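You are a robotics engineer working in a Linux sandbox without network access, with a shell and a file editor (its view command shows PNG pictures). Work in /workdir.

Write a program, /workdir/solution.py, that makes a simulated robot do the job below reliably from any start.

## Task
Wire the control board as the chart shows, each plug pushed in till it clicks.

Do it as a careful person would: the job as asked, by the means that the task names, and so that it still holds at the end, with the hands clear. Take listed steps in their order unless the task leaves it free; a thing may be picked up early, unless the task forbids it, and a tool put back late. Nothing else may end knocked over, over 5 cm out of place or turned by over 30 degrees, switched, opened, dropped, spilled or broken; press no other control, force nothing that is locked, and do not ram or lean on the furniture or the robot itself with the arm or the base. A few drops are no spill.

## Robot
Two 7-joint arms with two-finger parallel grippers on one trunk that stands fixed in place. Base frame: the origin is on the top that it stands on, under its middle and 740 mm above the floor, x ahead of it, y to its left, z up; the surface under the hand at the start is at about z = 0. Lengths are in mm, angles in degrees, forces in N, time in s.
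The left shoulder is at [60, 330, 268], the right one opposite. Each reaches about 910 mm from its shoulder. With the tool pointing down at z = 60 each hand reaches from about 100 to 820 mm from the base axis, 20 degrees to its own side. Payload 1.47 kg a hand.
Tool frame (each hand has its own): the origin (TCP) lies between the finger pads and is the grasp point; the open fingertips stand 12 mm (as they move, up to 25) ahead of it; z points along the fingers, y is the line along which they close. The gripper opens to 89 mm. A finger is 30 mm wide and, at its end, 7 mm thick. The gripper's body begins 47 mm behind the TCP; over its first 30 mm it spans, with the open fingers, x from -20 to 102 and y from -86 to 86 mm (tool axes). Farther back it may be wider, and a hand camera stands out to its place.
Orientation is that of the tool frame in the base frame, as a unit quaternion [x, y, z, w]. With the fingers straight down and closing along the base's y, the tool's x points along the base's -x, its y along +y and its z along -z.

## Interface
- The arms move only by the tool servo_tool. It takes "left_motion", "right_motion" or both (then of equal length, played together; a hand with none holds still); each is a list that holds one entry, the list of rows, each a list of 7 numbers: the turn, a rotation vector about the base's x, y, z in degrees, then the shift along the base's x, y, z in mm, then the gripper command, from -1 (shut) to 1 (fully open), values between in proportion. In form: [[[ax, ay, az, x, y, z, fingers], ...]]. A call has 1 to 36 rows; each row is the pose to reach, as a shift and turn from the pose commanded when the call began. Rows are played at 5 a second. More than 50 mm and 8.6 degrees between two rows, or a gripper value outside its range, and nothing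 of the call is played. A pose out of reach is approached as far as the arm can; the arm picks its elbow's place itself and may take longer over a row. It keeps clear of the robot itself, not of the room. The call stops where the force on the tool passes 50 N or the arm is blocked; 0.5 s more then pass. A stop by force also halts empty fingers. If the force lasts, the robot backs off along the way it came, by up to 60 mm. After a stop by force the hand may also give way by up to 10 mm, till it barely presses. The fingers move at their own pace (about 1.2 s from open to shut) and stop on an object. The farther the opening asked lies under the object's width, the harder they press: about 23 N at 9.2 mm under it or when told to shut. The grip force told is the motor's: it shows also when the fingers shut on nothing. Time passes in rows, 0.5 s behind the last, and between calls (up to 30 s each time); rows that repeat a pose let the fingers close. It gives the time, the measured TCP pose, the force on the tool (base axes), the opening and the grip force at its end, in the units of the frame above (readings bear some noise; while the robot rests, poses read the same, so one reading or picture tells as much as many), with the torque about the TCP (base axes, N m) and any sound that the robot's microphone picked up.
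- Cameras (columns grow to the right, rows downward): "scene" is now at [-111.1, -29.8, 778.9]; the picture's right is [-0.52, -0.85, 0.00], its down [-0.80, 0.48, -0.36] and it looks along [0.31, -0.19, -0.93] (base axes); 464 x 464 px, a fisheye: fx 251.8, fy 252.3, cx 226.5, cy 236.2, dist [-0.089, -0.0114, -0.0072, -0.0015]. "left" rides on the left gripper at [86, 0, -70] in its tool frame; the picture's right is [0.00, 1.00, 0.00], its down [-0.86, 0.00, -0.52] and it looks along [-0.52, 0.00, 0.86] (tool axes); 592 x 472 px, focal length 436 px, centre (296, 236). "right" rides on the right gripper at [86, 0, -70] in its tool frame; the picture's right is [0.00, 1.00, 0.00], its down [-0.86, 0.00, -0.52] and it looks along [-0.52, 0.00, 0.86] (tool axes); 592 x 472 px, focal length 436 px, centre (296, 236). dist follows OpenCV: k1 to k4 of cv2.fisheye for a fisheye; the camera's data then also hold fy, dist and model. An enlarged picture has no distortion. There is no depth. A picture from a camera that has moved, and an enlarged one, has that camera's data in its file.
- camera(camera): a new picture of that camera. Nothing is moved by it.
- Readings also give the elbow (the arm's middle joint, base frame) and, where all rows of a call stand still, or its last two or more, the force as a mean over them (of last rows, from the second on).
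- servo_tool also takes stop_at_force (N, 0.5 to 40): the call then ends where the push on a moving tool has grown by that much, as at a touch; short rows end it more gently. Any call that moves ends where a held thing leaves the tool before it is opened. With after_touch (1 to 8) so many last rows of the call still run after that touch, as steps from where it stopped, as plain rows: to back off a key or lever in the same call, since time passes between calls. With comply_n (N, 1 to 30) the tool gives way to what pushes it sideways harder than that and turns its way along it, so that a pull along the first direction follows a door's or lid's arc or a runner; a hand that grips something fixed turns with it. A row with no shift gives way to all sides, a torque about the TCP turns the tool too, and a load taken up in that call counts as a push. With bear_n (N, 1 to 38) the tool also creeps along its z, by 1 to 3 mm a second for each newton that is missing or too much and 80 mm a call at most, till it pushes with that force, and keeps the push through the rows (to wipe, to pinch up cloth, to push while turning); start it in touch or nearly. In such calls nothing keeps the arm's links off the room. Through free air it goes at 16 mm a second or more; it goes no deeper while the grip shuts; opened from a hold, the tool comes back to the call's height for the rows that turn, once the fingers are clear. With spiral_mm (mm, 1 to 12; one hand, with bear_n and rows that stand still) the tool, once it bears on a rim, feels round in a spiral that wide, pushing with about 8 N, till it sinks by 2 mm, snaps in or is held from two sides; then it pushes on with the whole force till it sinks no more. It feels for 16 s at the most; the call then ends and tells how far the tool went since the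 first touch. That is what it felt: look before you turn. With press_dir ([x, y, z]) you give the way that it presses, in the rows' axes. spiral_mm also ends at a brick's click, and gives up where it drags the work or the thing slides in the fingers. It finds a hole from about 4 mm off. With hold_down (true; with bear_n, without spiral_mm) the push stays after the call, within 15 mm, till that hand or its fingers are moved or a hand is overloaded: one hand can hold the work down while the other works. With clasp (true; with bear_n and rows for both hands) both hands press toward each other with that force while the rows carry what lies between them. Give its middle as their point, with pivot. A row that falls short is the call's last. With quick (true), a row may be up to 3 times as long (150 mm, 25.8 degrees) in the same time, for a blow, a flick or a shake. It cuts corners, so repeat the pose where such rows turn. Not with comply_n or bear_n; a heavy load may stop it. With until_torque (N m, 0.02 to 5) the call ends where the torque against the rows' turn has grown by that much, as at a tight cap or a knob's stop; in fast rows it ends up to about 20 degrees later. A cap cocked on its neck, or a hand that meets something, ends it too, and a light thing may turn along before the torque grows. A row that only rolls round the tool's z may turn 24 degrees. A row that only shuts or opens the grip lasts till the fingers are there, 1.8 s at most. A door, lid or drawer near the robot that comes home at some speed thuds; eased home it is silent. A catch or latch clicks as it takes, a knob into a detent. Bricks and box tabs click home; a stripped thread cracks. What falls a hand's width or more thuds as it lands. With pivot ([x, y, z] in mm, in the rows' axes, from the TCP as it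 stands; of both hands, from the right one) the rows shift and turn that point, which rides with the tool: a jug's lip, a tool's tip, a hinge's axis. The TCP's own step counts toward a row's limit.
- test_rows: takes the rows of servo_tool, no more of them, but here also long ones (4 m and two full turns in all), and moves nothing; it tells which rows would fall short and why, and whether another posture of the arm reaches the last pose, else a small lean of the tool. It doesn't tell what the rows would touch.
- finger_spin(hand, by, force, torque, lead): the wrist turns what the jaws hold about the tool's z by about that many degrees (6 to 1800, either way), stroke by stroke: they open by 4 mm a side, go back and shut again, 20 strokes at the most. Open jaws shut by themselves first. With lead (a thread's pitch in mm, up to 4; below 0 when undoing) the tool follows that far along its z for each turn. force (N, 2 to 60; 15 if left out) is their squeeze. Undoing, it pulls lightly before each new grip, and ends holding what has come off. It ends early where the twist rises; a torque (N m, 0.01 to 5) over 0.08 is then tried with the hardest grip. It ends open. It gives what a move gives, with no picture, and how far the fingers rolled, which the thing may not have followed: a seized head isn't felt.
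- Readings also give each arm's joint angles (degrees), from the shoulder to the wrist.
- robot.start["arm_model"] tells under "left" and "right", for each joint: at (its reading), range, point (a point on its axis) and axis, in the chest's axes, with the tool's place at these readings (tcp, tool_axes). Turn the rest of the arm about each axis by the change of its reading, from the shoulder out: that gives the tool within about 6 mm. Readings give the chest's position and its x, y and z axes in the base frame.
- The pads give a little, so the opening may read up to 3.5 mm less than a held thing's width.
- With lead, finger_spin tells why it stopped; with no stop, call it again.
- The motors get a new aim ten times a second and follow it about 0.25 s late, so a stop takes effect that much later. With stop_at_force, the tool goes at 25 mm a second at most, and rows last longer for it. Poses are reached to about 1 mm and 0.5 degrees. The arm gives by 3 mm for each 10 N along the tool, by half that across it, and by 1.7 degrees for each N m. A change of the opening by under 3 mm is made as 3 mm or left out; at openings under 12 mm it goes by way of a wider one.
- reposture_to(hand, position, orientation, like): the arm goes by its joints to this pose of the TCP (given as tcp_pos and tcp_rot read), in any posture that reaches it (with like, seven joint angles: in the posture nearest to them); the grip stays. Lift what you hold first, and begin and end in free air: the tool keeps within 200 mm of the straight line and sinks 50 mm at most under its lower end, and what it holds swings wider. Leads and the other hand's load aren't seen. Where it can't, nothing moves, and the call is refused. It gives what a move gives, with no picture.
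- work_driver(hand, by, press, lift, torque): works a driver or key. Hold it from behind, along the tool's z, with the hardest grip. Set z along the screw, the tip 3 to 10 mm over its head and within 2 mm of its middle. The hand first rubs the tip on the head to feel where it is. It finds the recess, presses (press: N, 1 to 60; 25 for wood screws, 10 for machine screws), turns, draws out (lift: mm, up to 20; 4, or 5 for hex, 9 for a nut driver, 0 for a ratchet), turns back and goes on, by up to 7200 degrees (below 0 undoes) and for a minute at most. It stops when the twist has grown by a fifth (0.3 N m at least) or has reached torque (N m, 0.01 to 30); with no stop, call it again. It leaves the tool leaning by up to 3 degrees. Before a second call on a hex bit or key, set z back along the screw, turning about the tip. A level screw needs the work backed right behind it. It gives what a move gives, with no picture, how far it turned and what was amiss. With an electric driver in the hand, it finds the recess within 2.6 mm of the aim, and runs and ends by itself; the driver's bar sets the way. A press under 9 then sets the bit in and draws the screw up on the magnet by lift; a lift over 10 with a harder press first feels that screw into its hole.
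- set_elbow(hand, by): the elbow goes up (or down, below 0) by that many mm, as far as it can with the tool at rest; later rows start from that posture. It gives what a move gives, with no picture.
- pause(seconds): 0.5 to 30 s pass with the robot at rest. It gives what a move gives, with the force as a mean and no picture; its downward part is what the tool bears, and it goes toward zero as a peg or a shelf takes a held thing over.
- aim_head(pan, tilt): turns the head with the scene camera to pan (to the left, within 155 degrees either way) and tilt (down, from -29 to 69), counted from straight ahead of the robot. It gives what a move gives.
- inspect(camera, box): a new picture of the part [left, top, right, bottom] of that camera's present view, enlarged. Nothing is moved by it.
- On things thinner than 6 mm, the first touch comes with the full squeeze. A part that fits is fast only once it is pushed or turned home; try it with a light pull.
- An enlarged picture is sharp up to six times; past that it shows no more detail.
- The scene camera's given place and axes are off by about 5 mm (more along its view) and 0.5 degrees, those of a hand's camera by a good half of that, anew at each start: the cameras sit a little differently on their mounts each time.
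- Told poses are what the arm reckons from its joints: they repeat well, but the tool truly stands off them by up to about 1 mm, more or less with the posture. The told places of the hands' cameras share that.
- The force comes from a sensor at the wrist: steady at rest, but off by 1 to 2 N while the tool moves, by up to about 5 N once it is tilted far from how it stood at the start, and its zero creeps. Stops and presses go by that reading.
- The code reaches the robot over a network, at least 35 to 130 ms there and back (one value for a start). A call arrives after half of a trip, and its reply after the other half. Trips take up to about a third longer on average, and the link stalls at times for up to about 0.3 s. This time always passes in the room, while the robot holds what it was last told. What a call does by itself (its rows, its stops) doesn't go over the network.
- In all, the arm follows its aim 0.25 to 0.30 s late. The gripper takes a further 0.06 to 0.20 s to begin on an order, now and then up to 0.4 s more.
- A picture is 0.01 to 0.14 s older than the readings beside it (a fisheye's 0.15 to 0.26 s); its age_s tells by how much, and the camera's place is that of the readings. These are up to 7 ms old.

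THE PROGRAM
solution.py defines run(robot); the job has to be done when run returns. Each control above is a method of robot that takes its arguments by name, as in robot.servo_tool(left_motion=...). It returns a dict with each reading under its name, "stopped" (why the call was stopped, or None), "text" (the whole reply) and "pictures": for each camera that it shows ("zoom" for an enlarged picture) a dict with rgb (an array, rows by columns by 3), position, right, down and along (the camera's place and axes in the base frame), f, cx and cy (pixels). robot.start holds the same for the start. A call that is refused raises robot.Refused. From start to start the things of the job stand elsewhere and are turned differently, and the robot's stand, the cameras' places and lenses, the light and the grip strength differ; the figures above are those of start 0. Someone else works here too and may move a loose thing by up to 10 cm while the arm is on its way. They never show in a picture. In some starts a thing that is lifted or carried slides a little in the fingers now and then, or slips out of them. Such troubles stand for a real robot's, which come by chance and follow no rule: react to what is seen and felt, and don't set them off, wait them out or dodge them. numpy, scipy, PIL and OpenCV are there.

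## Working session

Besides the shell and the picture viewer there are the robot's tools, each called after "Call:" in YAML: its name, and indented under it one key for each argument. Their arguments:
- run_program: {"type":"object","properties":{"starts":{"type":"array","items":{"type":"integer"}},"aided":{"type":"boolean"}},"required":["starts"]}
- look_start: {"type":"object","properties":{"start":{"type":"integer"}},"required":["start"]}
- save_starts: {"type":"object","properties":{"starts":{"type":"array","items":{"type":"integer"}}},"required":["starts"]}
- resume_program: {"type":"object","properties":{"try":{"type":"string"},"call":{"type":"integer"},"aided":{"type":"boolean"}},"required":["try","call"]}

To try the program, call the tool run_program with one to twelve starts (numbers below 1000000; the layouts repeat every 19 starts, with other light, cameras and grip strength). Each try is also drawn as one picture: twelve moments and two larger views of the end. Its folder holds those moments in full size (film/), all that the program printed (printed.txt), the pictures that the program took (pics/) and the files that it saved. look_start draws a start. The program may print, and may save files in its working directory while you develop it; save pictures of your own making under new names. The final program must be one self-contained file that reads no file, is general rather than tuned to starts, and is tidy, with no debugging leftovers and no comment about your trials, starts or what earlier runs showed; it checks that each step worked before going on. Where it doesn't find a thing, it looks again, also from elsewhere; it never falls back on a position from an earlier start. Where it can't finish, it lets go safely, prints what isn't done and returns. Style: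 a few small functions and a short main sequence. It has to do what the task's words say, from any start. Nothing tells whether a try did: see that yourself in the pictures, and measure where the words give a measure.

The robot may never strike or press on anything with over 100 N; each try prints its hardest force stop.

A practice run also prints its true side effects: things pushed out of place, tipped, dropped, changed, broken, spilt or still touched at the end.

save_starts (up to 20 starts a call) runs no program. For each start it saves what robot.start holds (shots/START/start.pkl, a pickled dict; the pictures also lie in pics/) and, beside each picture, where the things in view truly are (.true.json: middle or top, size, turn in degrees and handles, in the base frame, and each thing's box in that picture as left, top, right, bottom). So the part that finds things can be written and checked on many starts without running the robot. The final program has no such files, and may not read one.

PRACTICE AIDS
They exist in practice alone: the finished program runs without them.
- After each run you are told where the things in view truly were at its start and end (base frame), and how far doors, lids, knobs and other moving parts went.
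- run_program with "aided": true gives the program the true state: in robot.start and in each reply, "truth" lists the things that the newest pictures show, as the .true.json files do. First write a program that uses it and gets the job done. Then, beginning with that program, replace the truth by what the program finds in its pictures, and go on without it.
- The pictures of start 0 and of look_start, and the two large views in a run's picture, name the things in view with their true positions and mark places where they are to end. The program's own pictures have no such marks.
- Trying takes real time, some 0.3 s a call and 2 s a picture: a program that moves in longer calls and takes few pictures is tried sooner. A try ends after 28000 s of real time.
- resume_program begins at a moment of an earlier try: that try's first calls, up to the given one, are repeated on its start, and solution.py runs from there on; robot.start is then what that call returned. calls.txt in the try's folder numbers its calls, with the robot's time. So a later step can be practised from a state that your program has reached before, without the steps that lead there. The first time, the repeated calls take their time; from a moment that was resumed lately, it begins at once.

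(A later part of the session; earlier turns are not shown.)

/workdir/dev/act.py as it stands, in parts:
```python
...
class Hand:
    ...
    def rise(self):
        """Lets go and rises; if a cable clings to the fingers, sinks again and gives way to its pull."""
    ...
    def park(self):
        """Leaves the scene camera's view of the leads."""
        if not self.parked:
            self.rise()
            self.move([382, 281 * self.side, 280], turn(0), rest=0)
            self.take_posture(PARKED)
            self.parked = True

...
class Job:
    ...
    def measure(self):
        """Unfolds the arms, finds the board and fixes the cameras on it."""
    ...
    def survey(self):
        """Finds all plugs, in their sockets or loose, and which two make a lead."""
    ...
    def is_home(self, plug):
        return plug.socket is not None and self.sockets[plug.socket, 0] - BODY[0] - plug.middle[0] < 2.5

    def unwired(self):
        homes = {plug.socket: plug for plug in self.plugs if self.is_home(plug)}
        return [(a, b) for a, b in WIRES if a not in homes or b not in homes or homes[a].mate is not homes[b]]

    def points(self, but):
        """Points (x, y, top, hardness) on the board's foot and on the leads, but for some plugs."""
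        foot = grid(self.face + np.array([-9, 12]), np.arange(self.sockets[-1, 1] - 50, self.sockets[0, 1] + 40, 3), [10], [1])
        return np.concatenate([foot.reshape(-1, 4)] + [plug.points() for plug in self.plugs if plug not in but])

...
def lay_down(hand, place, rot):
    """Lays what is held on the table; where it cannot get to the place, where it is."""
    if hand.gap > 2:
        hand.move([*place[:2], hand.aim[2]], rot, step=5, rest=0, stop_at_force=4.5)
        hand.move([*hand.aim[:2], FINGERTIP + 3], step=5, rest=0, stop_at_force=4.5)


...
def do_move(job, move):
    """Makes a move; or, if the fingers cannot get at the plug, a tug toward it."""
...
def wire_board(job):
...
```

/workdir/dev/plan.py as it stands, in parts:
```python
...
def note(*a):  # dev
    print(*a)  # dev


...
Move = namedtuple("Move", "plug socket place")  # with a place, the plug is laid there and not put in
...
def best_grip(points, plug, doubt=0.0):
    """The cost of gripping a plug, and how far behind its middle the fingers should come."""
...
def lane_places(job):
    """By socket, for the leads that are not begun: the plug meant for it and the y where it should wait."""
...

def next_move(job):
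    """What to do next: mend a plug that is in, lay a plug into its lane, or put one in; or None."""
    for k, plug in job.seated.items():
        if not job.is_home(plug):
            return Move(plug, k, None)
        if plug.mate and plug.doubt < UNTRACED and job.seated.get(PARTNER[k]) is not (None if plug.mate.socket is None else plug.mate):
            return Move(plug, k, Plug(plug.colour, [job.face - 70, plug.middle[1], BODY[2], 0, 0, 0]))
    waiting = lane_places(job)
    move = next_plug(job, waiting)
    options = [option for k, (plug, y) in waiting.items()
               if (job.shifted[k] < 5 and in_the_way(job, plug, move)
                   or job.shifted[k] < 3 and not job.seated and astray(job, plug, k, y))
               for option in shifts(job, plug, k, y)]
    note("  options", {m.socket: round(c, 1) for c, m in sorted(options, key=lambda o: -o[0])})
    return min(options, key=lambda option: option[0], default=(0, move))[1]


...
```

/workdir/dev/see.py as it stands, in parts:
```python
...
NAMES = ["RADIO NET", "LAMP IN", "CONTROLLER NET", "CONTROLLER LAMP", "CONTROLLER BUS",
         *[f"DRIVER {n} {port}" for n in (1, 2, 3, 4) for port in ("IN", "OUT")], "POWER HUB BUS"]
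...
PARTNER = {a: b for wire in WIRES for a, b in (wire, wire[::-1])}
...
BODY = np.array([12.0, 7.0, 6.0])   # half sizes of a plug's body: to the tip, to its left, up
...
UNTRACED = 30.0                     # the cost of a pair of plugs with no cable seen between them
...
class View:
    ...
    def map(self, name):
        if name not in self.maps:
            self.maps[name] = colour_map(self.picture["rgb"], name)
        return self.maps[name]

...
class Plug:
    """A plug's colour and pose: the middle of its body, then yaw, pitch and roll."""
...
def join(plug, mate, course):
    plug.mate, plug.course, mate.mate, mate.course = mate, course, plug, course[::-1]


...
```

```bash
cd /workdir; cat dev/act.py
```

```text
from plan import *

# ---------------------------------------------------------------- the arms

DOWN = Rot.from_quat([0, 1, 0, 0])
FINGERTIP = 25.0                    # the TCP's height when the shut fingers touch the table
CARRY_HEIGHT = FINGERTIP + 40       # clears the plugs that are in
SAG = 1.3                           # a tip is aimed this much high, as the arm gives under the push
UNFOLD = [[10, -20, 0, 128, 0, 72, -90], [10, -24, 5, 128, -70, 5, -60], [10, -20, 0, 120, -155, -75, -20]]
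PARKED = [91, 22, -101, 110, -158, -75, -17]  # in this posture the forearm keeps low behind the hand


class Setback(Exception):
    """A step did not work, and the table has to be looked at anew."""


class Hand:
    """An arm; its turns are counted from fingers down and closing along y."""

    def __init__(self, robot, name):
        self.robot, self.name, self.side = robot, name, 1 if name == "left" else -1
        self.mount, self.sockets, self.opening, self.parked = np.zeros(6), None, 89.0, False
        self.take_in(robot.start)
        self.aim, self.aim_rot = self.position, self.rot

    def take_in(self, reply):
        self.position = np.array(reply[self.name + "_tcp_pos"], float)
        self.rot = Rot.from_quat(reply[self.name + "_tcp_rot"]) * DOWN.inv()
        self.force = np.array(reply[self.name + "_contact_force"], float)
        self.gap, self.heard = reply[self.name + "_finger_gap"], reply.get("heard") or ""

    def move(self, position=None, rot=None, opening=None, step=40.0, rest=1, **options):
        """Goes straight to a pose by step mm a row and stays for rest rows; whether nothing stopped it."""
        position = self.aim if position is None else np.array(position, float)
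        rot = self.aim_rot if rot is None else rot
        self.opening = self.opening if opening is None else opening
        whole = np.r_[(rot * self.aim_rot.inv()).as_rotvec(degrees=True), position - self.aim]
        count = int(np.clip(np.ceil(max(np.linalg.norm(whole[:3]) / 8, np.linalg.norm(whole[3:]) / step)), 1, 36 - rest))
        rows = [[*(whole * min(k / count, 1)).tolist(), 2 * self.opening / 89 - 1] for k in range(1, count + rest + 1)]
        reply = self.robot.servo_tool(**{self.name + "_motion": [rows]}, **options)
        self.take_in(reply)
        self.parked = False
        self.aim, self.aim_rot = (self.position, self.rot) if reply["stopped"] else (position, rot)
        return not reply["stopped"]

    def settle(self, position):
        """Goes to a place and corrects what is missing across the way of the push."""
        self.move(position, step=5)
        for _ in range(3):
            miss = position - self.position
            if np.linalg.norm(miss[1:]) > 0.5:
                self.move(self.aim + np.clip(0.7 * miss, -2, 2))

    def reach_over(self, position, rot, opening=None):
        if self.aim[2] > position[2] + 60:
            self.move([*position[:2], max(position[2], 150)], rot, opening, rest=0)
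        self.move(position, rot, opening, rest=2)

    def take_posture(self, angles):
        model = self.robot.start["arm_model"][self.name]
        point, rot = np.array(model["tcp"], float), Rot.from_matrix(np.array(model["tool_axes"]).T)
        for angle, at, on_axis, axis in list(zip(angles, model["at"], model["point"], model["axis"]))[::-1]:
            joint = Rot.from_rotvec(np.array(axis) * (angle - at), degrees=True)
            point, rot = joint.apply(point - on_axis) + on_axis, joint * rot
        point = point + self.robot.start["chest position"]
        self.take_in(self.robot.reposture_to(hand=self.name, position=point.tolist(),
                                             orientation=rot.as_quat().tolist(), like=angles))
        self.aim, self.aim_rot = self.position, self.rot

    def rise(self):
        """Lets go and rises; if a cable clings to the fingers, sinks again and gives way to its pull."""
        if self.opening == 0:
            self.move(opening=max(self.gap + 7, CABLE_OPENING), rest=0)
        for _ in range(4):
            low, zero = self.aim, self.force
            if low[2] > 130 or self.move([*low[:2], 130], step=5, rest=0, stop_at_force=4):
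                return
            way = turn(heading(self.force - zero)).apply([12, 0, 0])
            self.move(low + way + [0, 0, 2], step=5, rest=0, stop_at_force=6)

    def park(self):
        """Leaves the scene camera's view of the leads."""
        if not self.parked:
            self.rise()
            self.move([382, 281 * self.side, 280], turn(0), rest=0)
            self.take_posture(PARKED)
            self.parked = True

    def look(self, point=None, half=40.0):
        """A view from the hand's camera; with a point, enlarged to half mm round it."""
        if point is None:
            return View(self.robot.camera(camera=self.name)["pictures"][self.name], self.mount)
        start = self.robot.start
        first = start["pictures"][self.name]
        moved = self.rot * DOWN * Rot.from_quat(start[self.name + "_tcp_rot"]).inv()
        view = View(dict(first, position=self.position + moved.apply(first["position"] - start[self.name + "_tcp_pos"]),
                         **{key: moved.apply(first[key]) for key in ("right", "down", "along")}), self.mount)
        size = np.array(first["rgb"].shape[1::-1], float)
        reach = size / size[1] * half * view.f / np.linalg.norm(point - view.position)
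        middle = np.clip(view.project(point), reach, size - reach)
        box = np.r_[middle - reach, middle + reach].round().tolist()
        return View(self.robot.inspect(camera=self.name, box=box)["pictures"]["zoom"], self.mount)


# ---------------------------------------------------------------- measuring the cameras and the board

def scene_pictures(robot):
    """Enlarged pictures of the table: all of it, then its left, right and middle."""
    lens = robot.camera(camera="scene")["pictures"]["scene"]
    axes = np.stack([lens["right"], lens["down"], lens["along"]], 1)
    matrix = np.array([[lens["f"], 0, lens["cx"]], [0, lens["fy"], lens["cy"]], [0, 0, 1]])
    pictures = []
    for near, far, y, half in ((0, 520, 30, 520), (110, 480, 330, 165), (110, 480, -270, 165), (110, 480, 30, 165)):
        seen = (grid([near, far], [y - half, y + half], [20]).reshape(-1, 3) - lens["position"]) @ axes
        pixels = cv2.fisheye.distortPoints((seen[:, :2] / seen[:, 2:])[None], matrix, np.array(lens["dist"]))[0]
        box = np.r_[pixels.min(0), pixels.max(0)].tolist()
        pictures.append(robot.inspect(camera="scene", box=box)["pictures"]["zoom"])
    return pictures


def calibrate(hand, sockets):
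    """Finds the hand camera's mount and the sockets' places from views of their frames."""
    face, y = sockets[0, 0], np.clip(130 * hand.side, sockets[-1, 1] + 80, sockets[0, 1] - 80)
    pictures = []
    for back, aside, z, yaw in ((100, 70, 130, 0), (70, 60, 85, -35), (70, 0, 75, 0), (70, -60, 85, 35), (100, -70, 130, 0)):
        hand.reach_over([face - back, y + aside * hand.side, z], turn(yaw * hand.side), 89)
        pictures.append(hand.look().picture)
    hand.park()

    def row(values):
        return np.stack([values[6] + ALONG * values[8], values[7] - ALONG + values[9:], 0 * ALONG + SOCKET_Z], 1)

    def residuals(values):
        misses = [View(picture, values[:6]).project(row(values)[k]) - pixel for picture, k, pixel in seen]
        return np.r_[np.ravel(misses) / 0.7, (values - guess) / doubt]
    values = guess = np.r_[np.zeros(6), sockets[0, :2], np.zeros(15)]
    doubt = np.r_[[3] * 3, [0.3] * 3, 30, 30, 0.02, [0.5] * 14]
    for reach in (15, 5, 3):
        seen = []
        for view in (View(picture, values[:6]) for picture in pictures):
            for k, middle in enumerate(row(values)):
                found, match = find_socket(view, COLOURS[k], middle, reach)
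                if match > 0.8:
                    seen.append((view.picture, k, view.project(found)))
        values = least_squares(residuals, values, loss="soft_l1").x
    note("calib", hand.name, len(seen), np.round(0.7 * residuals(values)[:2 * len(seen)].std(), 2), np.round(values[:8], 2))
    if len(seen) < 6:
        raise Setback(f"the {hand.name} hand's camera does not make out the sockets")
    hand.mount, hand.sockets = values[:6], row(values)


def scene_mount(pictures, sockets):
    """The scene camera's mount, from where it shows the sockets."""
    view = overhead([View(picture) for picture in pictures])
    found, match = zip(*[find_socket(view, colour, middle, 6) for colour, middle in zip(COLOURS, find_board(view))])
    pixels = View(pictures[0]).project(np.array(found))

    def residuals(mount):
        misses = (View(pictures[0], mount).project(sockets) - pixels)[np.array(match) > 0.6]
        return np.r_[misses.ravel() / 0.3, mount / [4, 4, 6, 0.4, 0.4, 0.4]]
    return least_squares(residuals, np.zeros(6), loss="soft_l1").x


# ---------------------------------------------------------------- the state of the job

class Job:
    def __init__(self, robot):
        self.robot, self.hands = robot, [Hand(robot, "left"), Hand(robot, "right")]
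        self.sockets = self.face = self.mount = self.eye = None
        self.seated, self.plugs, self.troubles, self.shifted = {}, [], [], Counter()

    def measure(self):
        """Unfolds the arms, finds the board and fixes the cameras on it."""
        for hand in self.hands:
            hand.take_posture(UNFOLD[0])
        for hand, angles in product(self.hands, UNFOLD[1:] + [PARKED]):
            hand.take_posture(angles)
        for pan, tilt in ((0, 62), (15, 55), (-15, 68)):
            self.robot.aim_head(pan=pan, tilt=tilt)
            pictures = scene_pictures(self.robot)
            sockets = find_board(overhead([View(picture) for picture in pictures]))
            if sockets is not None:
                break
        else:
            raise Setback("the board is not to be seen")
        for hand in self.hands:
            calibrate(hand, sockets)
        share = ramp(sockets[:, 1:2], -130, 130)
        self.sockets = share * self.hands[0].sockets + (1 - share) * self.hands[1].sockets
        self.face, self.mount = self.sockets[:, 0].mean(), scene_mount(pictures, self.sockets)
        note("MOUNTS", [h.mount.round(3).tolist() for h in self.hands], self.mount.round(3).tolist(), self.sockets[[0, -1]].round(2).tolist())

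    def survey(self):
        """Finds all plugs, in their sockets or loose, and which two make a lead."""
        view = overhead([View(picture, self.mount) for picture in scene_pictures(self.robot)])
        note("survey")
        seated = [plug for plug in (plug_at(view, self.sockets, k) for k in range(len(NAMES))) if plug]
        self.eye, self.seated = view.position, {plug.socket: plug for plug in seated}
        earlier, self.plugs = self.plugs, []
        for colour in TIP:
            plugs = [plug for plug in seated if plug.colour == colour]
            plugs += find_plugs(view, colour, self.face, plugs)
            if len(plugs) < COLOURS.count(colour):
                plugs += self.search(colour, plugs)
            if plugs:
                pair_plugs(view, plugs, earlier)
            self.plugs += plugs
        note("  seen", *["%s-%s/%d" % (*[q.socket if q.socket is not None else "(%d,%d,%d)" % (*q.middle[:2], q.yaw) for q in (p, p.mate)], p.doubt) for i, p in enumerate(self.plugs) if p.mate in self.plugs[i:]], [p for p in self.plugs if not p.mate or p.score < 0.7 or p.socket is not None and not self.is_home(p)], len(self.plugs))

    def search(self, colour, known):
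        """Looks with the hands' cameras for plugs that the scene camera does not show."""
        found = []
        for hand, y in product(self.hands, (100, 300)):
            if len(known + found) < COLOURS.count(colour):
                hand.reach_over([self.face - 100, y * hand.side, 220], turn(0), 89)
                found += find_plugs(overhead([hand.look()]), colour, self.face, known + found)
                hand.park()
        note("  search", colour, found)
        return found

    def is_home(self, plug):
        return plug.socket is not None and self.sockets[plug.socket, 0] - BODY[0] - plug.middle[0] < 2.5

    def unwired(self):
        homes = {plug.socket: plug for plug in self.plugs if self.is_home(plug)}
        return [(a, b) for a, b in WIRES if a not in homes or b not in homes or homes[a].mate is not homes[b]]

    def points(self, but):
        """Points (x, y, top, hardness) on the board's foot and on the leads, but for some plugs."""
        foot = grid(self.face + np.array([-9, 12]), np.arange(self.sockets[-1, 1] - 50, self.sockets[0, 1] + 40, 3), [10], [1])
        return np.concatenate([foot.reshape(-1, 4)] + [plug.points() for plug in self.plugs if plug not in but])

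    def trouble_at(self, place):
        return 0.55 * BLOCKED * sum(np.linalg.norm((place - earlier)[:2]) < 12 for earlier in self.troubles)

    def hand_for(self, *places):
        return min(self.hands, key=lambda hand: stretch(hand.side, *places))


# ---------------------------------------------------------------- handling a plug

def close_look(hand, plug, eye):
    """The plug's pose from three close views; eye is where it was first seen from."""
    views = []
    for aside in (-35 * hand.side, 35 * hand.side, 0):
        rot = turn(plug.yaw + aside)
        hand.reach_over(plug.middle + rot.apply([-7, 0, 95]), rot, OPENING)
        views.append(hand.look(plug.middle, 36))
    sight = (plug.middle - eye) / (plug.middle - eye)[2]
    middles = plug.middle + grid(span(6, 1.5), span(6, 1.5), [0]) + np.outer([0, 4, 8, 12, 16, 20], sight)
    near = best_plug(views, plug.colour, middles, plug.yaw + span(12, 4))
    found = fit_plug(views, near, [4, 4, 4, 8, 12, 20])
    note("  close", plug, round(near.score, 2), found)
    if near.score < 0.4 or found.score < 0.4:
        raise Setback("the plug is not where it was seen")
    return found


def pinch(hand, centre, yaw, opening, floor, width):
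    """Comes down round a thing, to a floor, and shuts on it; higher, if a cable lies in the way."""
    hand.reach_over([*centre[:2], CARRY_HEIGHT + 25], turn(yaw), opening)
    if np.linalg.norm(hand.position - hand.aim) > 4:
        raise Setback("out of reach")
    zero = hand.force
    free = hand.move([*centre[:2], FINGERTIP + floor], step=5, stop_at_force=8)
    note("  down", hand.position, hand.force - zero)
    if hand.position[2] > FINGERTIP + floor + 5:
        raise Setback("the fingers met something")
    if not free or hand.force[2] - zero[2] > 2:
        hand.move([*centre[:2], hand.position[2] + 0.7])
    hand.move(opening=0, rest=0)
    if hand.gap > width + 1.2 > 10:
        note("  fat", hand.gap)
        hand.move(opening=opening + 2, rest=0)
        hand.move([*centre[:2], FINGERTIP + floor + 4])
        hand.move(opening=0, rest=0)
    hand.move(rest=1)
    note("  shut", hand.position, hand.force - zero, hand.gap)
    if not width - 1.5 < hand.gap < width + 1.2:
        raise Setback("the fingers did not shut on it")


def carry(hand, place, rot=None, strain=4.5):
    """Takes what is held to a place, and eases back if a cable draws tight."""
    start, width, zero = hand.aim, hand.gap, hand.force
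    if not hand.move(place, rot, step=5, rest=0, stop_at_force=4.5) or np.linalg.norm(hand.force - zero) > strain:
        back = start - hand.aim
        hand.move(hand.aim + back * 25 / max(np.linalg.norm(back), 25), step=8)
        raise Setback("a cable drew tight" if hand.gap > width - 1.5 else "it slipped from the fingers")


def lay_down(hand, place, rot):
    """Lays what is held on the table; where it cannot get to the place, where it is."""
    if hand.gap > 2:
        hand.move([*place[:2], hand.aim[2]], rot, step=5, rest=0, stop_at_force=4.5)
        hand.move([*hand.aim[:2], FINGERTIP + 3], step=5, rest=0, stop_at_force=4.5)


def in_hand(hand, plug):
    """The pose of a gripped plug in the hand's frame; the fingers square it."""
    pitch = np.degrees(np.arcsin(hand.rot.inv().apply(plug.axes[:, 0])[2]))
    return Plug(plug.colour, [*hand.rot.inv().apply(plug.middle - hand.position), 0, pitch, 0], plug.score)


def lined_up(held, socket, gap):
    """The hand's place and turn that put a held plug's tip level, a gap before a socket."""
    rot = turn(0, -np.clip(held.pose[4], -10, 10))
    return socket + [-gap, 0, SAG] - rot.apply(held.point([BODY[0] + TIP[held.colour], 0, 0])), rot


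def take_aim(hand, held, socket):
    """Looks at the held plug and its socket together; gives both anew."""
    hand.move(*lined_up(held, socket, 18), step=8, rest=3)
    yaw, pitch, roll = (hand.rot * turn(*held.pose[3:])).as_euler("ZYX", degrees=True)
    guess = Plug(held.colour, [*(hand.position + hand.rot.apply(held.middle)), yaw, -pitch, roll])
    view = hand.look(guess.point([8, 0, 0]), 29)
    seen = fit_plug([view], guess, [4, 1, 4, 0.2, 8, 0.2], held=True)
    hole, match = find_hole(view, held.colour, socket)
    note("  held", held, "d", np.round(seen.pose - guess.pose, 1), round(seen.score, 2), "hole", np.round(hole - socket, 1)[1:], round(match, 2))
    if seen.score < 0.4 or abs(in_hand(hand, seen).pose[4]) > 15:
        raise Setback("the plug sits askew in the fingers")
    return in_hand(hand, seen), hole if match > 0.6 else socket


def push_home(hand, touch, depth, zero):
    """Pushes straight ahead till the plug clicks or will not go on; touch is the x where its tip meets the face."""
    line = hand.aim + [touch - hand.position[0], 0, 0]
    trace = []  # dev
    for ahead in range(4, 28, 3):
        hand.move(line + [ahead, 0, 0], step=1.5)
        went, push = hand.position[0] - touch, zero[0] - hand.force[0]
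        clicked = "snap" in hand.heard and went > depth - 4
        trace.append("%.1f/%.0f,%.0f,%.0f" % (went, push, *(hand.force - zero)[1:]))  # dev
        if clicked or push > (12 if went < 1.5 else 26):
            break
    note("    push", *trace, "CLICK" if clicked else "MISS")
    hand.move(line + [went if clicked else -3, 0, 0], step=3)
    return clicked


def plug_in(hand, held, socket):
    """Brings a held plug before its socket, lines it up and pushes it home; feels for the hole if it misses."""
    place, rot = lined_up(held, socket, 20)
    carry(hand, [min(hand.aim[0], place[0] + 12), hand.aim[1], CARRY_HEIGHT])
    carry(hand, [*place[:2], CARRY_HEIGHT], rot)
    carry(hand, place)
    for attempt in range(3):
        held, hole = take_aim(hand, held, socket)
        place, rot = lined_up(held, hole, 3)
        hand.move(place - [7, 0, 0], rot, step=8, rest=0)
        hand.settle(place)
        zero = hand.force
        if attempt:
            hand.move(rest=2, bear_n=9, spiral_mm=2 + attempt, press_dir=[1, 0, 0])
            note("    spiral", hand.position - place, hand.heard)
        if "snap" in hand.heard or push_home(hand, place[0] + 3, TIP[held.colour], zero):
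            return
    hand.move(place - [20, 0, 0], step=8)
    raise Setback("the plug did not click in")


def take_plug(job, hand, listed, back):
    """Grips a plug and draws it out of its socket, or from under a cable; gives its pose in the hand."""
    plug = close_look(hand, listed, job.eye)
    floor = plug.middle[2] - 5 if plug.middle[2] > 7.5 else 1.2
    pinch(hand, plug.point([-back, 0, 0]), plug.yaw, OPENING, floor, 2 * BODY[1])
    held, points = in_hand(hand, plug), job.points(but=[listed])
    ahead, aside = ((points[points[:, 3] < 1, :3] - plug.middle) @ turn(plug.yaw).as_matrix())[:, :2].T
    way = 32 - ahead[(ahead > 0) & (abs(aside) < 12)].min(initial=32)
    if listed.socket is not None:
        hand.move(hand.aim - [25, 0, 0], step=3, stop_at_force=20)
    elif way > 2:
        note("  slide", round(way))
        hand.move(hand.aim + turn(plug.yaw).apply([-way, 0, 1]), step=5, stop_at_force=4.5)
    return held


def move_plug(job, hand, move, back):
    """Takes a plug and puts it into its socket, or lays it at its place."""
    held = take_plug(job, hand, move.plug, back)
    if move.place:
        try:
            carry(hand, [*hand.aim[:2], CARRY_HEIGHT])
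            carry(hand, [*move.place.point(-held.middle)[:2], CARRY_HEIGHT], turn(move.place.yaw))
        finally:
            lay_down(hand, hand.aim, hand.aim_rot)
        return
    origin = [min(hand.aim[0], job.face - 70), hand.aim[1]], hand.aim_rot
    try:
        plug_in(hand, held, hand.sockets[move.socket])
    except Setback:
        hand.move([*hand.aim[:2], CARRY_HEIGHT], step=5, rest=0, stop_at_force=4.5)
        lay_down(hand, *origin)
        raise


def do_tug(job, tug):
    """Pinches a cable and shifts it, to bring its plug into the open."""
    job.troubles.append(tug.grip)
    hand = job.hand_for(tug.grip, tug.grip + tug.shift)
    yaw = (tug.yaw + tug.twist / 2 + 90) % 180 - 90 - tug.twist / 2
    pinch(hand, tug.grip, yaw, CABLE_OPENING, max(tug.grip[2] - 6, 0.3), 2 * CABLE_RADIUS)
    try:
        carry(hand, [*hand.aim[:2], CARRY_HEIGHT if tug.aloft else FINGERTIP + 8])
        carry(hand, hand.aim + tug.shift, turn(yaw + tug.twist), strain=1.5)
    finally:
        lay_down(hand, hand.aim, hand.aim_rot)


def do_move(job, move):
    """Makes a move; or, if the fingers cannot get at the plug, a tug toward it."""
    plug, goal = move.plug, move.place.middle if move.place else job.sockets[move.socket]
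    cost, back = best_grip(job.points(but=[plug]), plug)
    cost += job.trouble_at(plug.middle) + 12 * ramp(abs(plug.yaw), 110, 130) + out_of_reach(plug.middle, goal)
    note("JOB", plug, "->", move.socket, move.place, "cost", round(cost, 1), "back", back)
    if cost >= BLOCKED and plug.socket is None and plug.mate:
        tug_cost, tug = best_tug(job, plug, goal)
        if tug and (cost > 2 * BLOCKED or tug_cost < cost):
            job.shifted[move.socket] += 0.5 * bool(move.place)
            do_tug(job, tug)
            return
    job.shifted[move.socket] += bool(move.place)
    try:
        move_plug(job, job.hand_for(plug.middle, goal), move, back)
    except Setback:
        job.troubles.append(plug.middle)
        raise


def wire_board(job):
    job.measure()
    job.survey()
    for _ in range(55):
        move = next_move(job)
        if not move:
            break
        try:
            do_move(job, move)
        except Setback as why:
            note("SETBACK", why)
        for hand in job.hands:
            hand.park()
        job.survey()


def run(robot):
    job = Job(robot)
    wire_board(job)
    note("unwired", job.unwired())
```

```bash
cd /workdir; cat dev/shim.py; cat dev/sum.sh; cat dev/off.py; cat dev/sv.py; grep -n "^505\|^50[0-9] \|^49[0-9] " runs/019_start19/log.txt | cut -c1-260 | head -20
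```

```text
import sys,time,traceback,pickle
import numpy as np
class Proxy:
    def __init__(s,r): s._r=r; s.start=r.start; s.Refused=r.Refused; s.n=0; s.truth={}; s.rec=[]
    def __getattr__(s,k):
        f=getattr(s._r,k)
        def g(**kw):
            s.n+=1
            x=f(**kw)
            if 'truth' in x: s.truth[s.n]=x['truth']
            s.rec.append((s.n,k,kw,{a:b for a,b in x.items() if a not in('pictures','text','truth')}))
            odd=[a for a in x if 'leant' in a]
            if odd or x.get('stopped') or (x.get('heard') not in (None,'snap')): print('      !!',s.n,k,odd,(x.get('stopped') or '')[:100],x.get('heard'))
            return x
        return g
def go(robot,mod,fn='run'):
    p=Proxy(robot); out=open('log.txt','w'); old=sys.stdout; sys.stdout=out
    np.set_printoptions(precision=1,suppress=True,linewidth=250,legacy='1.25')
    def note(*a): print('%4d'%p.n,*a,flush=True)
    for m in (mod,sys.modules.get('plan')):
        if m: m.note=note
    t=time.time()
    try: getattr(mod,fn)(p)
    except Exception: traceback.print_exc(file=out)
    print('real',round(time.time()-t),'cpu',round(time.process_time())); sys.stdout=old; out.close()
    pickle.dump((p.rec,p.truth,{a:b for a,b in robot.start.items()}),open('rec.pkl','wb'))
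    print(''.join(open('log.txt').readlines()[-2:])[-200:])
#!/bin/bash
for d in runs/$1_start*; do f=$d/log.txt; echo "$d jobs $(grep -c JOB $f) tugs $(grep -c ' tug ' $f) miss $(grep -c MISS $f) spiral $(grep -c spiral $f) pops $(grep -c ' pop' $f) search $(grep -c search $f) $(grep 'unwired' $f) $(tail -1 $f)"; grep "SETBACK\|Error" $f | cut -c1-120 | sed 's/^/      /'; done
# offline replay of surveys and planning
import sys,time; sys.path.insert(0,'/workdir/dev')
from sv import *
import act,plan
np.set_printoptions(precision=1,suppress=True,linewidth=250,legacy='1.25')
def job_of(R):
    class F: start=R.start
    j=act.Job(F()); M=mounts(R); j.mount=np.array(M[1]); S=np.array(M[2]); j.sockets=S[0]+np.outer(ALONG/ALONG[-1],S[1]-S[0])
    for h,m in zip(j.hands,M[0]): h.mount=np.array(m); h.sockets=j.sockets
    j.face=j.sockets[:,0].mean(); j.search=lambda *a: []
    return j
def replay(j,R,n):
    act.scene_pictures=lambda r:[R.pic(k) for k in range(n-3,n+1)]
    v=over(R,n)
    j.survey(); return v
if __name__=='__main__':
    R=Run(sys.argv[1]); j=job_of(R)
    for n in [int(a) for a in sys.argv[2:]] or surveys(R):
        print('==',n); t=time.time(); replay(j,R,n); t1=time.time(); m=plan.next_move(j)
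        if m:
            c=plan.best_grip(j.points(but=[m[0]]),m[0]); print('  ->',m,np.round(c,1))
            if c[0]>=10: plan.best_tug(j,m[0],j.sockets[m[1]] if m.place is None else m.place.middle)
        print('  t %.1f %.1f'%(t1-t,time.time()-t1))
import sys,re; sys.path.insert(0,'/workdir/dev')
from see import *; from ld import *; from mont import mont
def mounts(R):
    l=[x for x in open(R.d+'/log.txt') if 'MOUNTS' in x][0].split('MOUNTS')[1]
    return eval('['+l.replace(']] [',']], [').replace('] [[','], [[')+']')
def surveys(R): return [int(x.split()[0]) for x in open(R.d+'/log.txt') if ' survey' in x]
def over(R,n):
    m=np.array(mounts(R)[1]); return overhead([View(R.pic(k),m) for k in range(n-3,n+1)])
def crop(v,x0,x1,y0,y1):
    a=v.project(np.array([x1,y1,0.])).astype(int); b=v.project(np.array([x0,y0,0.])).astype(int)
    return np.clip(v.picture['rgb'][...,::-1]*1.45,0,255).astype(np.uint8)[max(a[1],0):b[1],max(a[0],0):b[0]].copy()
if __name__=='__main__':
    R=Run(sys.argv[1]); cols=int(sys.argv[2]); box=eval(sys.argv[3]); k=float(sys.argv[4]); ns=[int(a) for a in sys.argv[5:]] or surveys(R)
    ims=[]
    for n in ns:
        im=crop(over(R,n),*box); im=cv2.resize(im,None,fx=k,fy=k,interpolation=cv2.INTER_AREA if k<1 else cv2.INTER_CUBIC); cv2.putText(im,str(n),(3,im.shape[0]-6),0,.5,(0,0,255),1); ims.append(im)
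    while len(ims)%cols: ims.append(ims[0]*0)
    cv2.imwrite('/workdir/dev/v.png',mont(ims,cols))
```

```bash
cd /workdir; python3 dev/sv.py runs/019_start19 1 "(200,470,-100,160)" 3 505 2>&1 | tail -3; ls runs | tail -12; nproc; free -g
```

```text
018_start34
018_start35
018_start36
018_start37
019_start19
019_start20
019_start23
019_start24
019_start27
019_start28
019_start33
019_start34
2
               total        used        free      shared  buff/cache   available
Mem:               3           0           3           0           0           3
Swap:              0           0           0
```

View /workdir/dev/v.png

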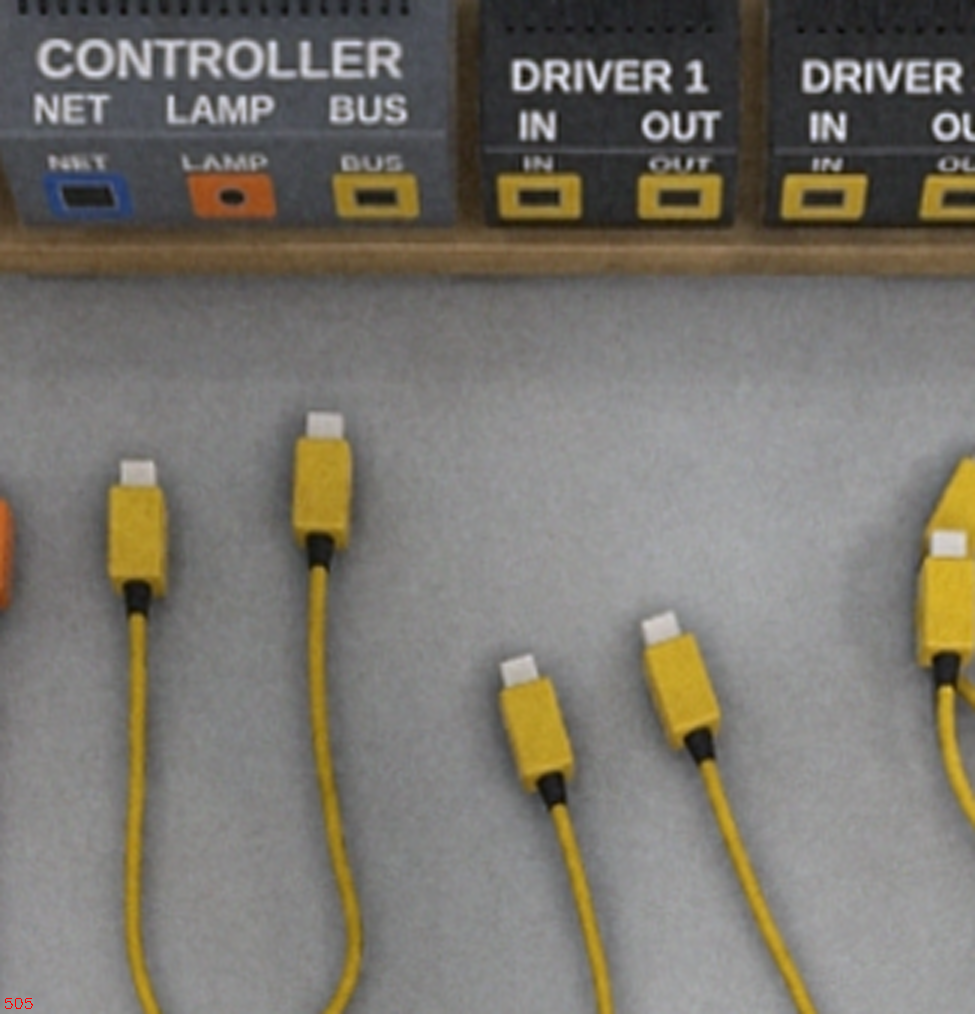

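```bash
cd /workdir; grep -n "505" runs/019_start19/log.txt | cut -c1-400 | head; OMP_NUM_THREADS=1 python3 dev/off.py runs/019_start19 505
```

```text
155: 505 survey
== 505
survey
  seen (312,295,15)-(323,258,15)/8 (327,200,-11)-(320,164,-3)/6 (344,-333,-16)-(355,-292,-15)/4 (336,74,-1)-(323,123,0)/3 (328,-234,-3)-(340,-202,-7)/3 (283,-21,18)-(272,17,15)/4 [yellow[304.8, -91.4, 6.0, -2.4, 0.0, -0.0]/1.00] 13
  options {}
  -> Move(plug=yellow[340.2, -202.4, 6.0, -7.4, 0.0, -0.0]/0.99, socket=8, place=None) [0. 7.]
  t 3.5 0.0
```

```bash
cd /workdir; python3 - <<'E'
import re
p=open('dev/plan.py').read()
old=p[p.index('def next_move(job):'):p.index('    waiting = lane_places(job)\n')]
new='''def free_place(job, plug):
    places = [Plug(plug.colour, [job.face - back, plug.middle[1] + aside, BODY[2], 0, 0, 0])
              for back, aside in product((80, 60, 100, 120), (-40, 40))]
    return min(places, key=lambda place: best_grip(job.points(but=[plug]), place, 4)[0])


def repair(job):
    """The move that mends a plug that is not home or is in the wrong socket, or uncovers a hidden one; or None."""
    for k, plug in job.seated.items():
        if not job.is_home(plug):
            return Move(plug, k, None)
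        if plug.doubt < UNTRACED and job.seated.get(PARTNER[k]) is not (None if plug.mate.socket is None else plug.mate):
            return Move(plug, k, free_place(job, plug))
    for plug in job.plugs:
        if plug.socket is None and not plug.mate and job.shifted[None] < 3:
            return Move(plug, None, free_place(job, plug))
    return None


def next_move(job):
    """What to do next: lay a plug into its lane, or put one in; or None."""
'''
p=p.replace(old,new)
open('dev/plan.py','w').write(p)
a=open('dev/act.py').read()
a=a[:a.index('def wire_board(job):')]+'''def wire_board(job):
    job.measure()
    job.survey()
    for _ in range(ROUNDS):
        move = repair(job) or next_move(job)
        if not move:
            return
        try:
            do_move(job, move)
        except Setback as why:
            print("Looking again:", why)
            note("SETBACK", why)
        for hand in job.hands:
            hand.park()
        job.survey()


def run(robot):
    job = Job(robot)
    try:
        wire_board(job)
    except (Setback, robot.Refused) as why:
        print("Cannot go on:", why)
        for hand in job.hands:
            if hand.opening == 0:
                lay_down(hand, hand.aim, hand.aim_rot)
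            hand.rise()
    for a, b in job.unwired():
        print("Not wired:", NAMES[a], "to", NAMES[b])
    if not job.unwired():
        print("The board is wired.")
    note("unwired", job.unwired())
'''
a=a.replace('''PARKED = [91, 22, -101, 110, -158, -75, -17]  # in this posture the forearm keeps low behind the hand
''','''PARKED = [91, 22, -101, 110, -158, -75, -17]  # in this posture the forearm keeps low behind the hand
ROUNDS = 80                         # of looking and moving, at most
''')
open('dev/act.py','w').write(a)
o=open('dev/off.py').read().replace('m=plan.next_move(j)','m=plan.repair(j) or plan.next_move(j)')
open('dev/off.py','w').write(o)
E
cat > dev/build.py <<'E'
# builds the one-file program from the dev modules
import re,sys,ast
HEAD='''"""Wires the control board.

The hands' cameras first measure the row of sockets. Then, round by round, the scene camera finds all plugs and
follows their cables, and one plug is moved: first into a lane of its own, then into its socket, from the middle of
the board outward, so that no lead comes to lie under one that is in.
"""
'''
parts=[]
for m in ('see','plan','act'):
    s=open(f'/workdir/dev/{m}.py').read()
    L=[l for l in s.split('\n') if not(l.endswith('# dev') or re.match(r'\s*note\(',l) or re.match(r'from (see|plan) import',l))]
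    parts.append('\n'.join(L).strip('\n'))
s=HEAD+'\n\n\n'.join(parts)+'\n'
s=re.sub(r'\n{4,}','\n\n\n',s)
ast.parse(s)
open(sys.argv[1] if len(sys.argv)>1 else '/workdir/dev/final.py','w').write(s)
print(len(s.split('\n')),'lines, longest',max(map(len,s.split('\n'))))
E
python3 dev/build.py; python3 -m pyflakes dev/final.py 2>&1 | head; cat solution.py; OMP_NUM_THREADS=1 python3 dev/off.py runs/019_start19 505
```

```text
1111 lines, longest 131
python3.13: No module named pyflakes
import sys
sys.path.insert(0,'/workdir/dev')
def run(robot):
    import shim,act
    shim.go(robot,act)
== 505
survey
  seen (312,295,15)-(323,258,15)/8 (327,200,-11)-(320,164,-3)/6 (344,-333,-16)-(355,-292,-15)/4 (336,74,-1)-(323,123,0)/3 (328,-234,-3)-(340,-202,-7)/3 (283,-21,18)-(272,17,15)/4 [yellow[304.8, -91.4, 6.0, -2.4, 0.0, -0.0]/1.00] 13
  -> Move(plug=yellow[304.8, -91.4, 6.0, -2.4, 0.0, -0.0]/1.00, socket=None, place=yellow[320.6, -131.4, 6.0, 0.0, 0.0, 0.0]/1.00) [0. 7.]
  t 3.3 0.0
```

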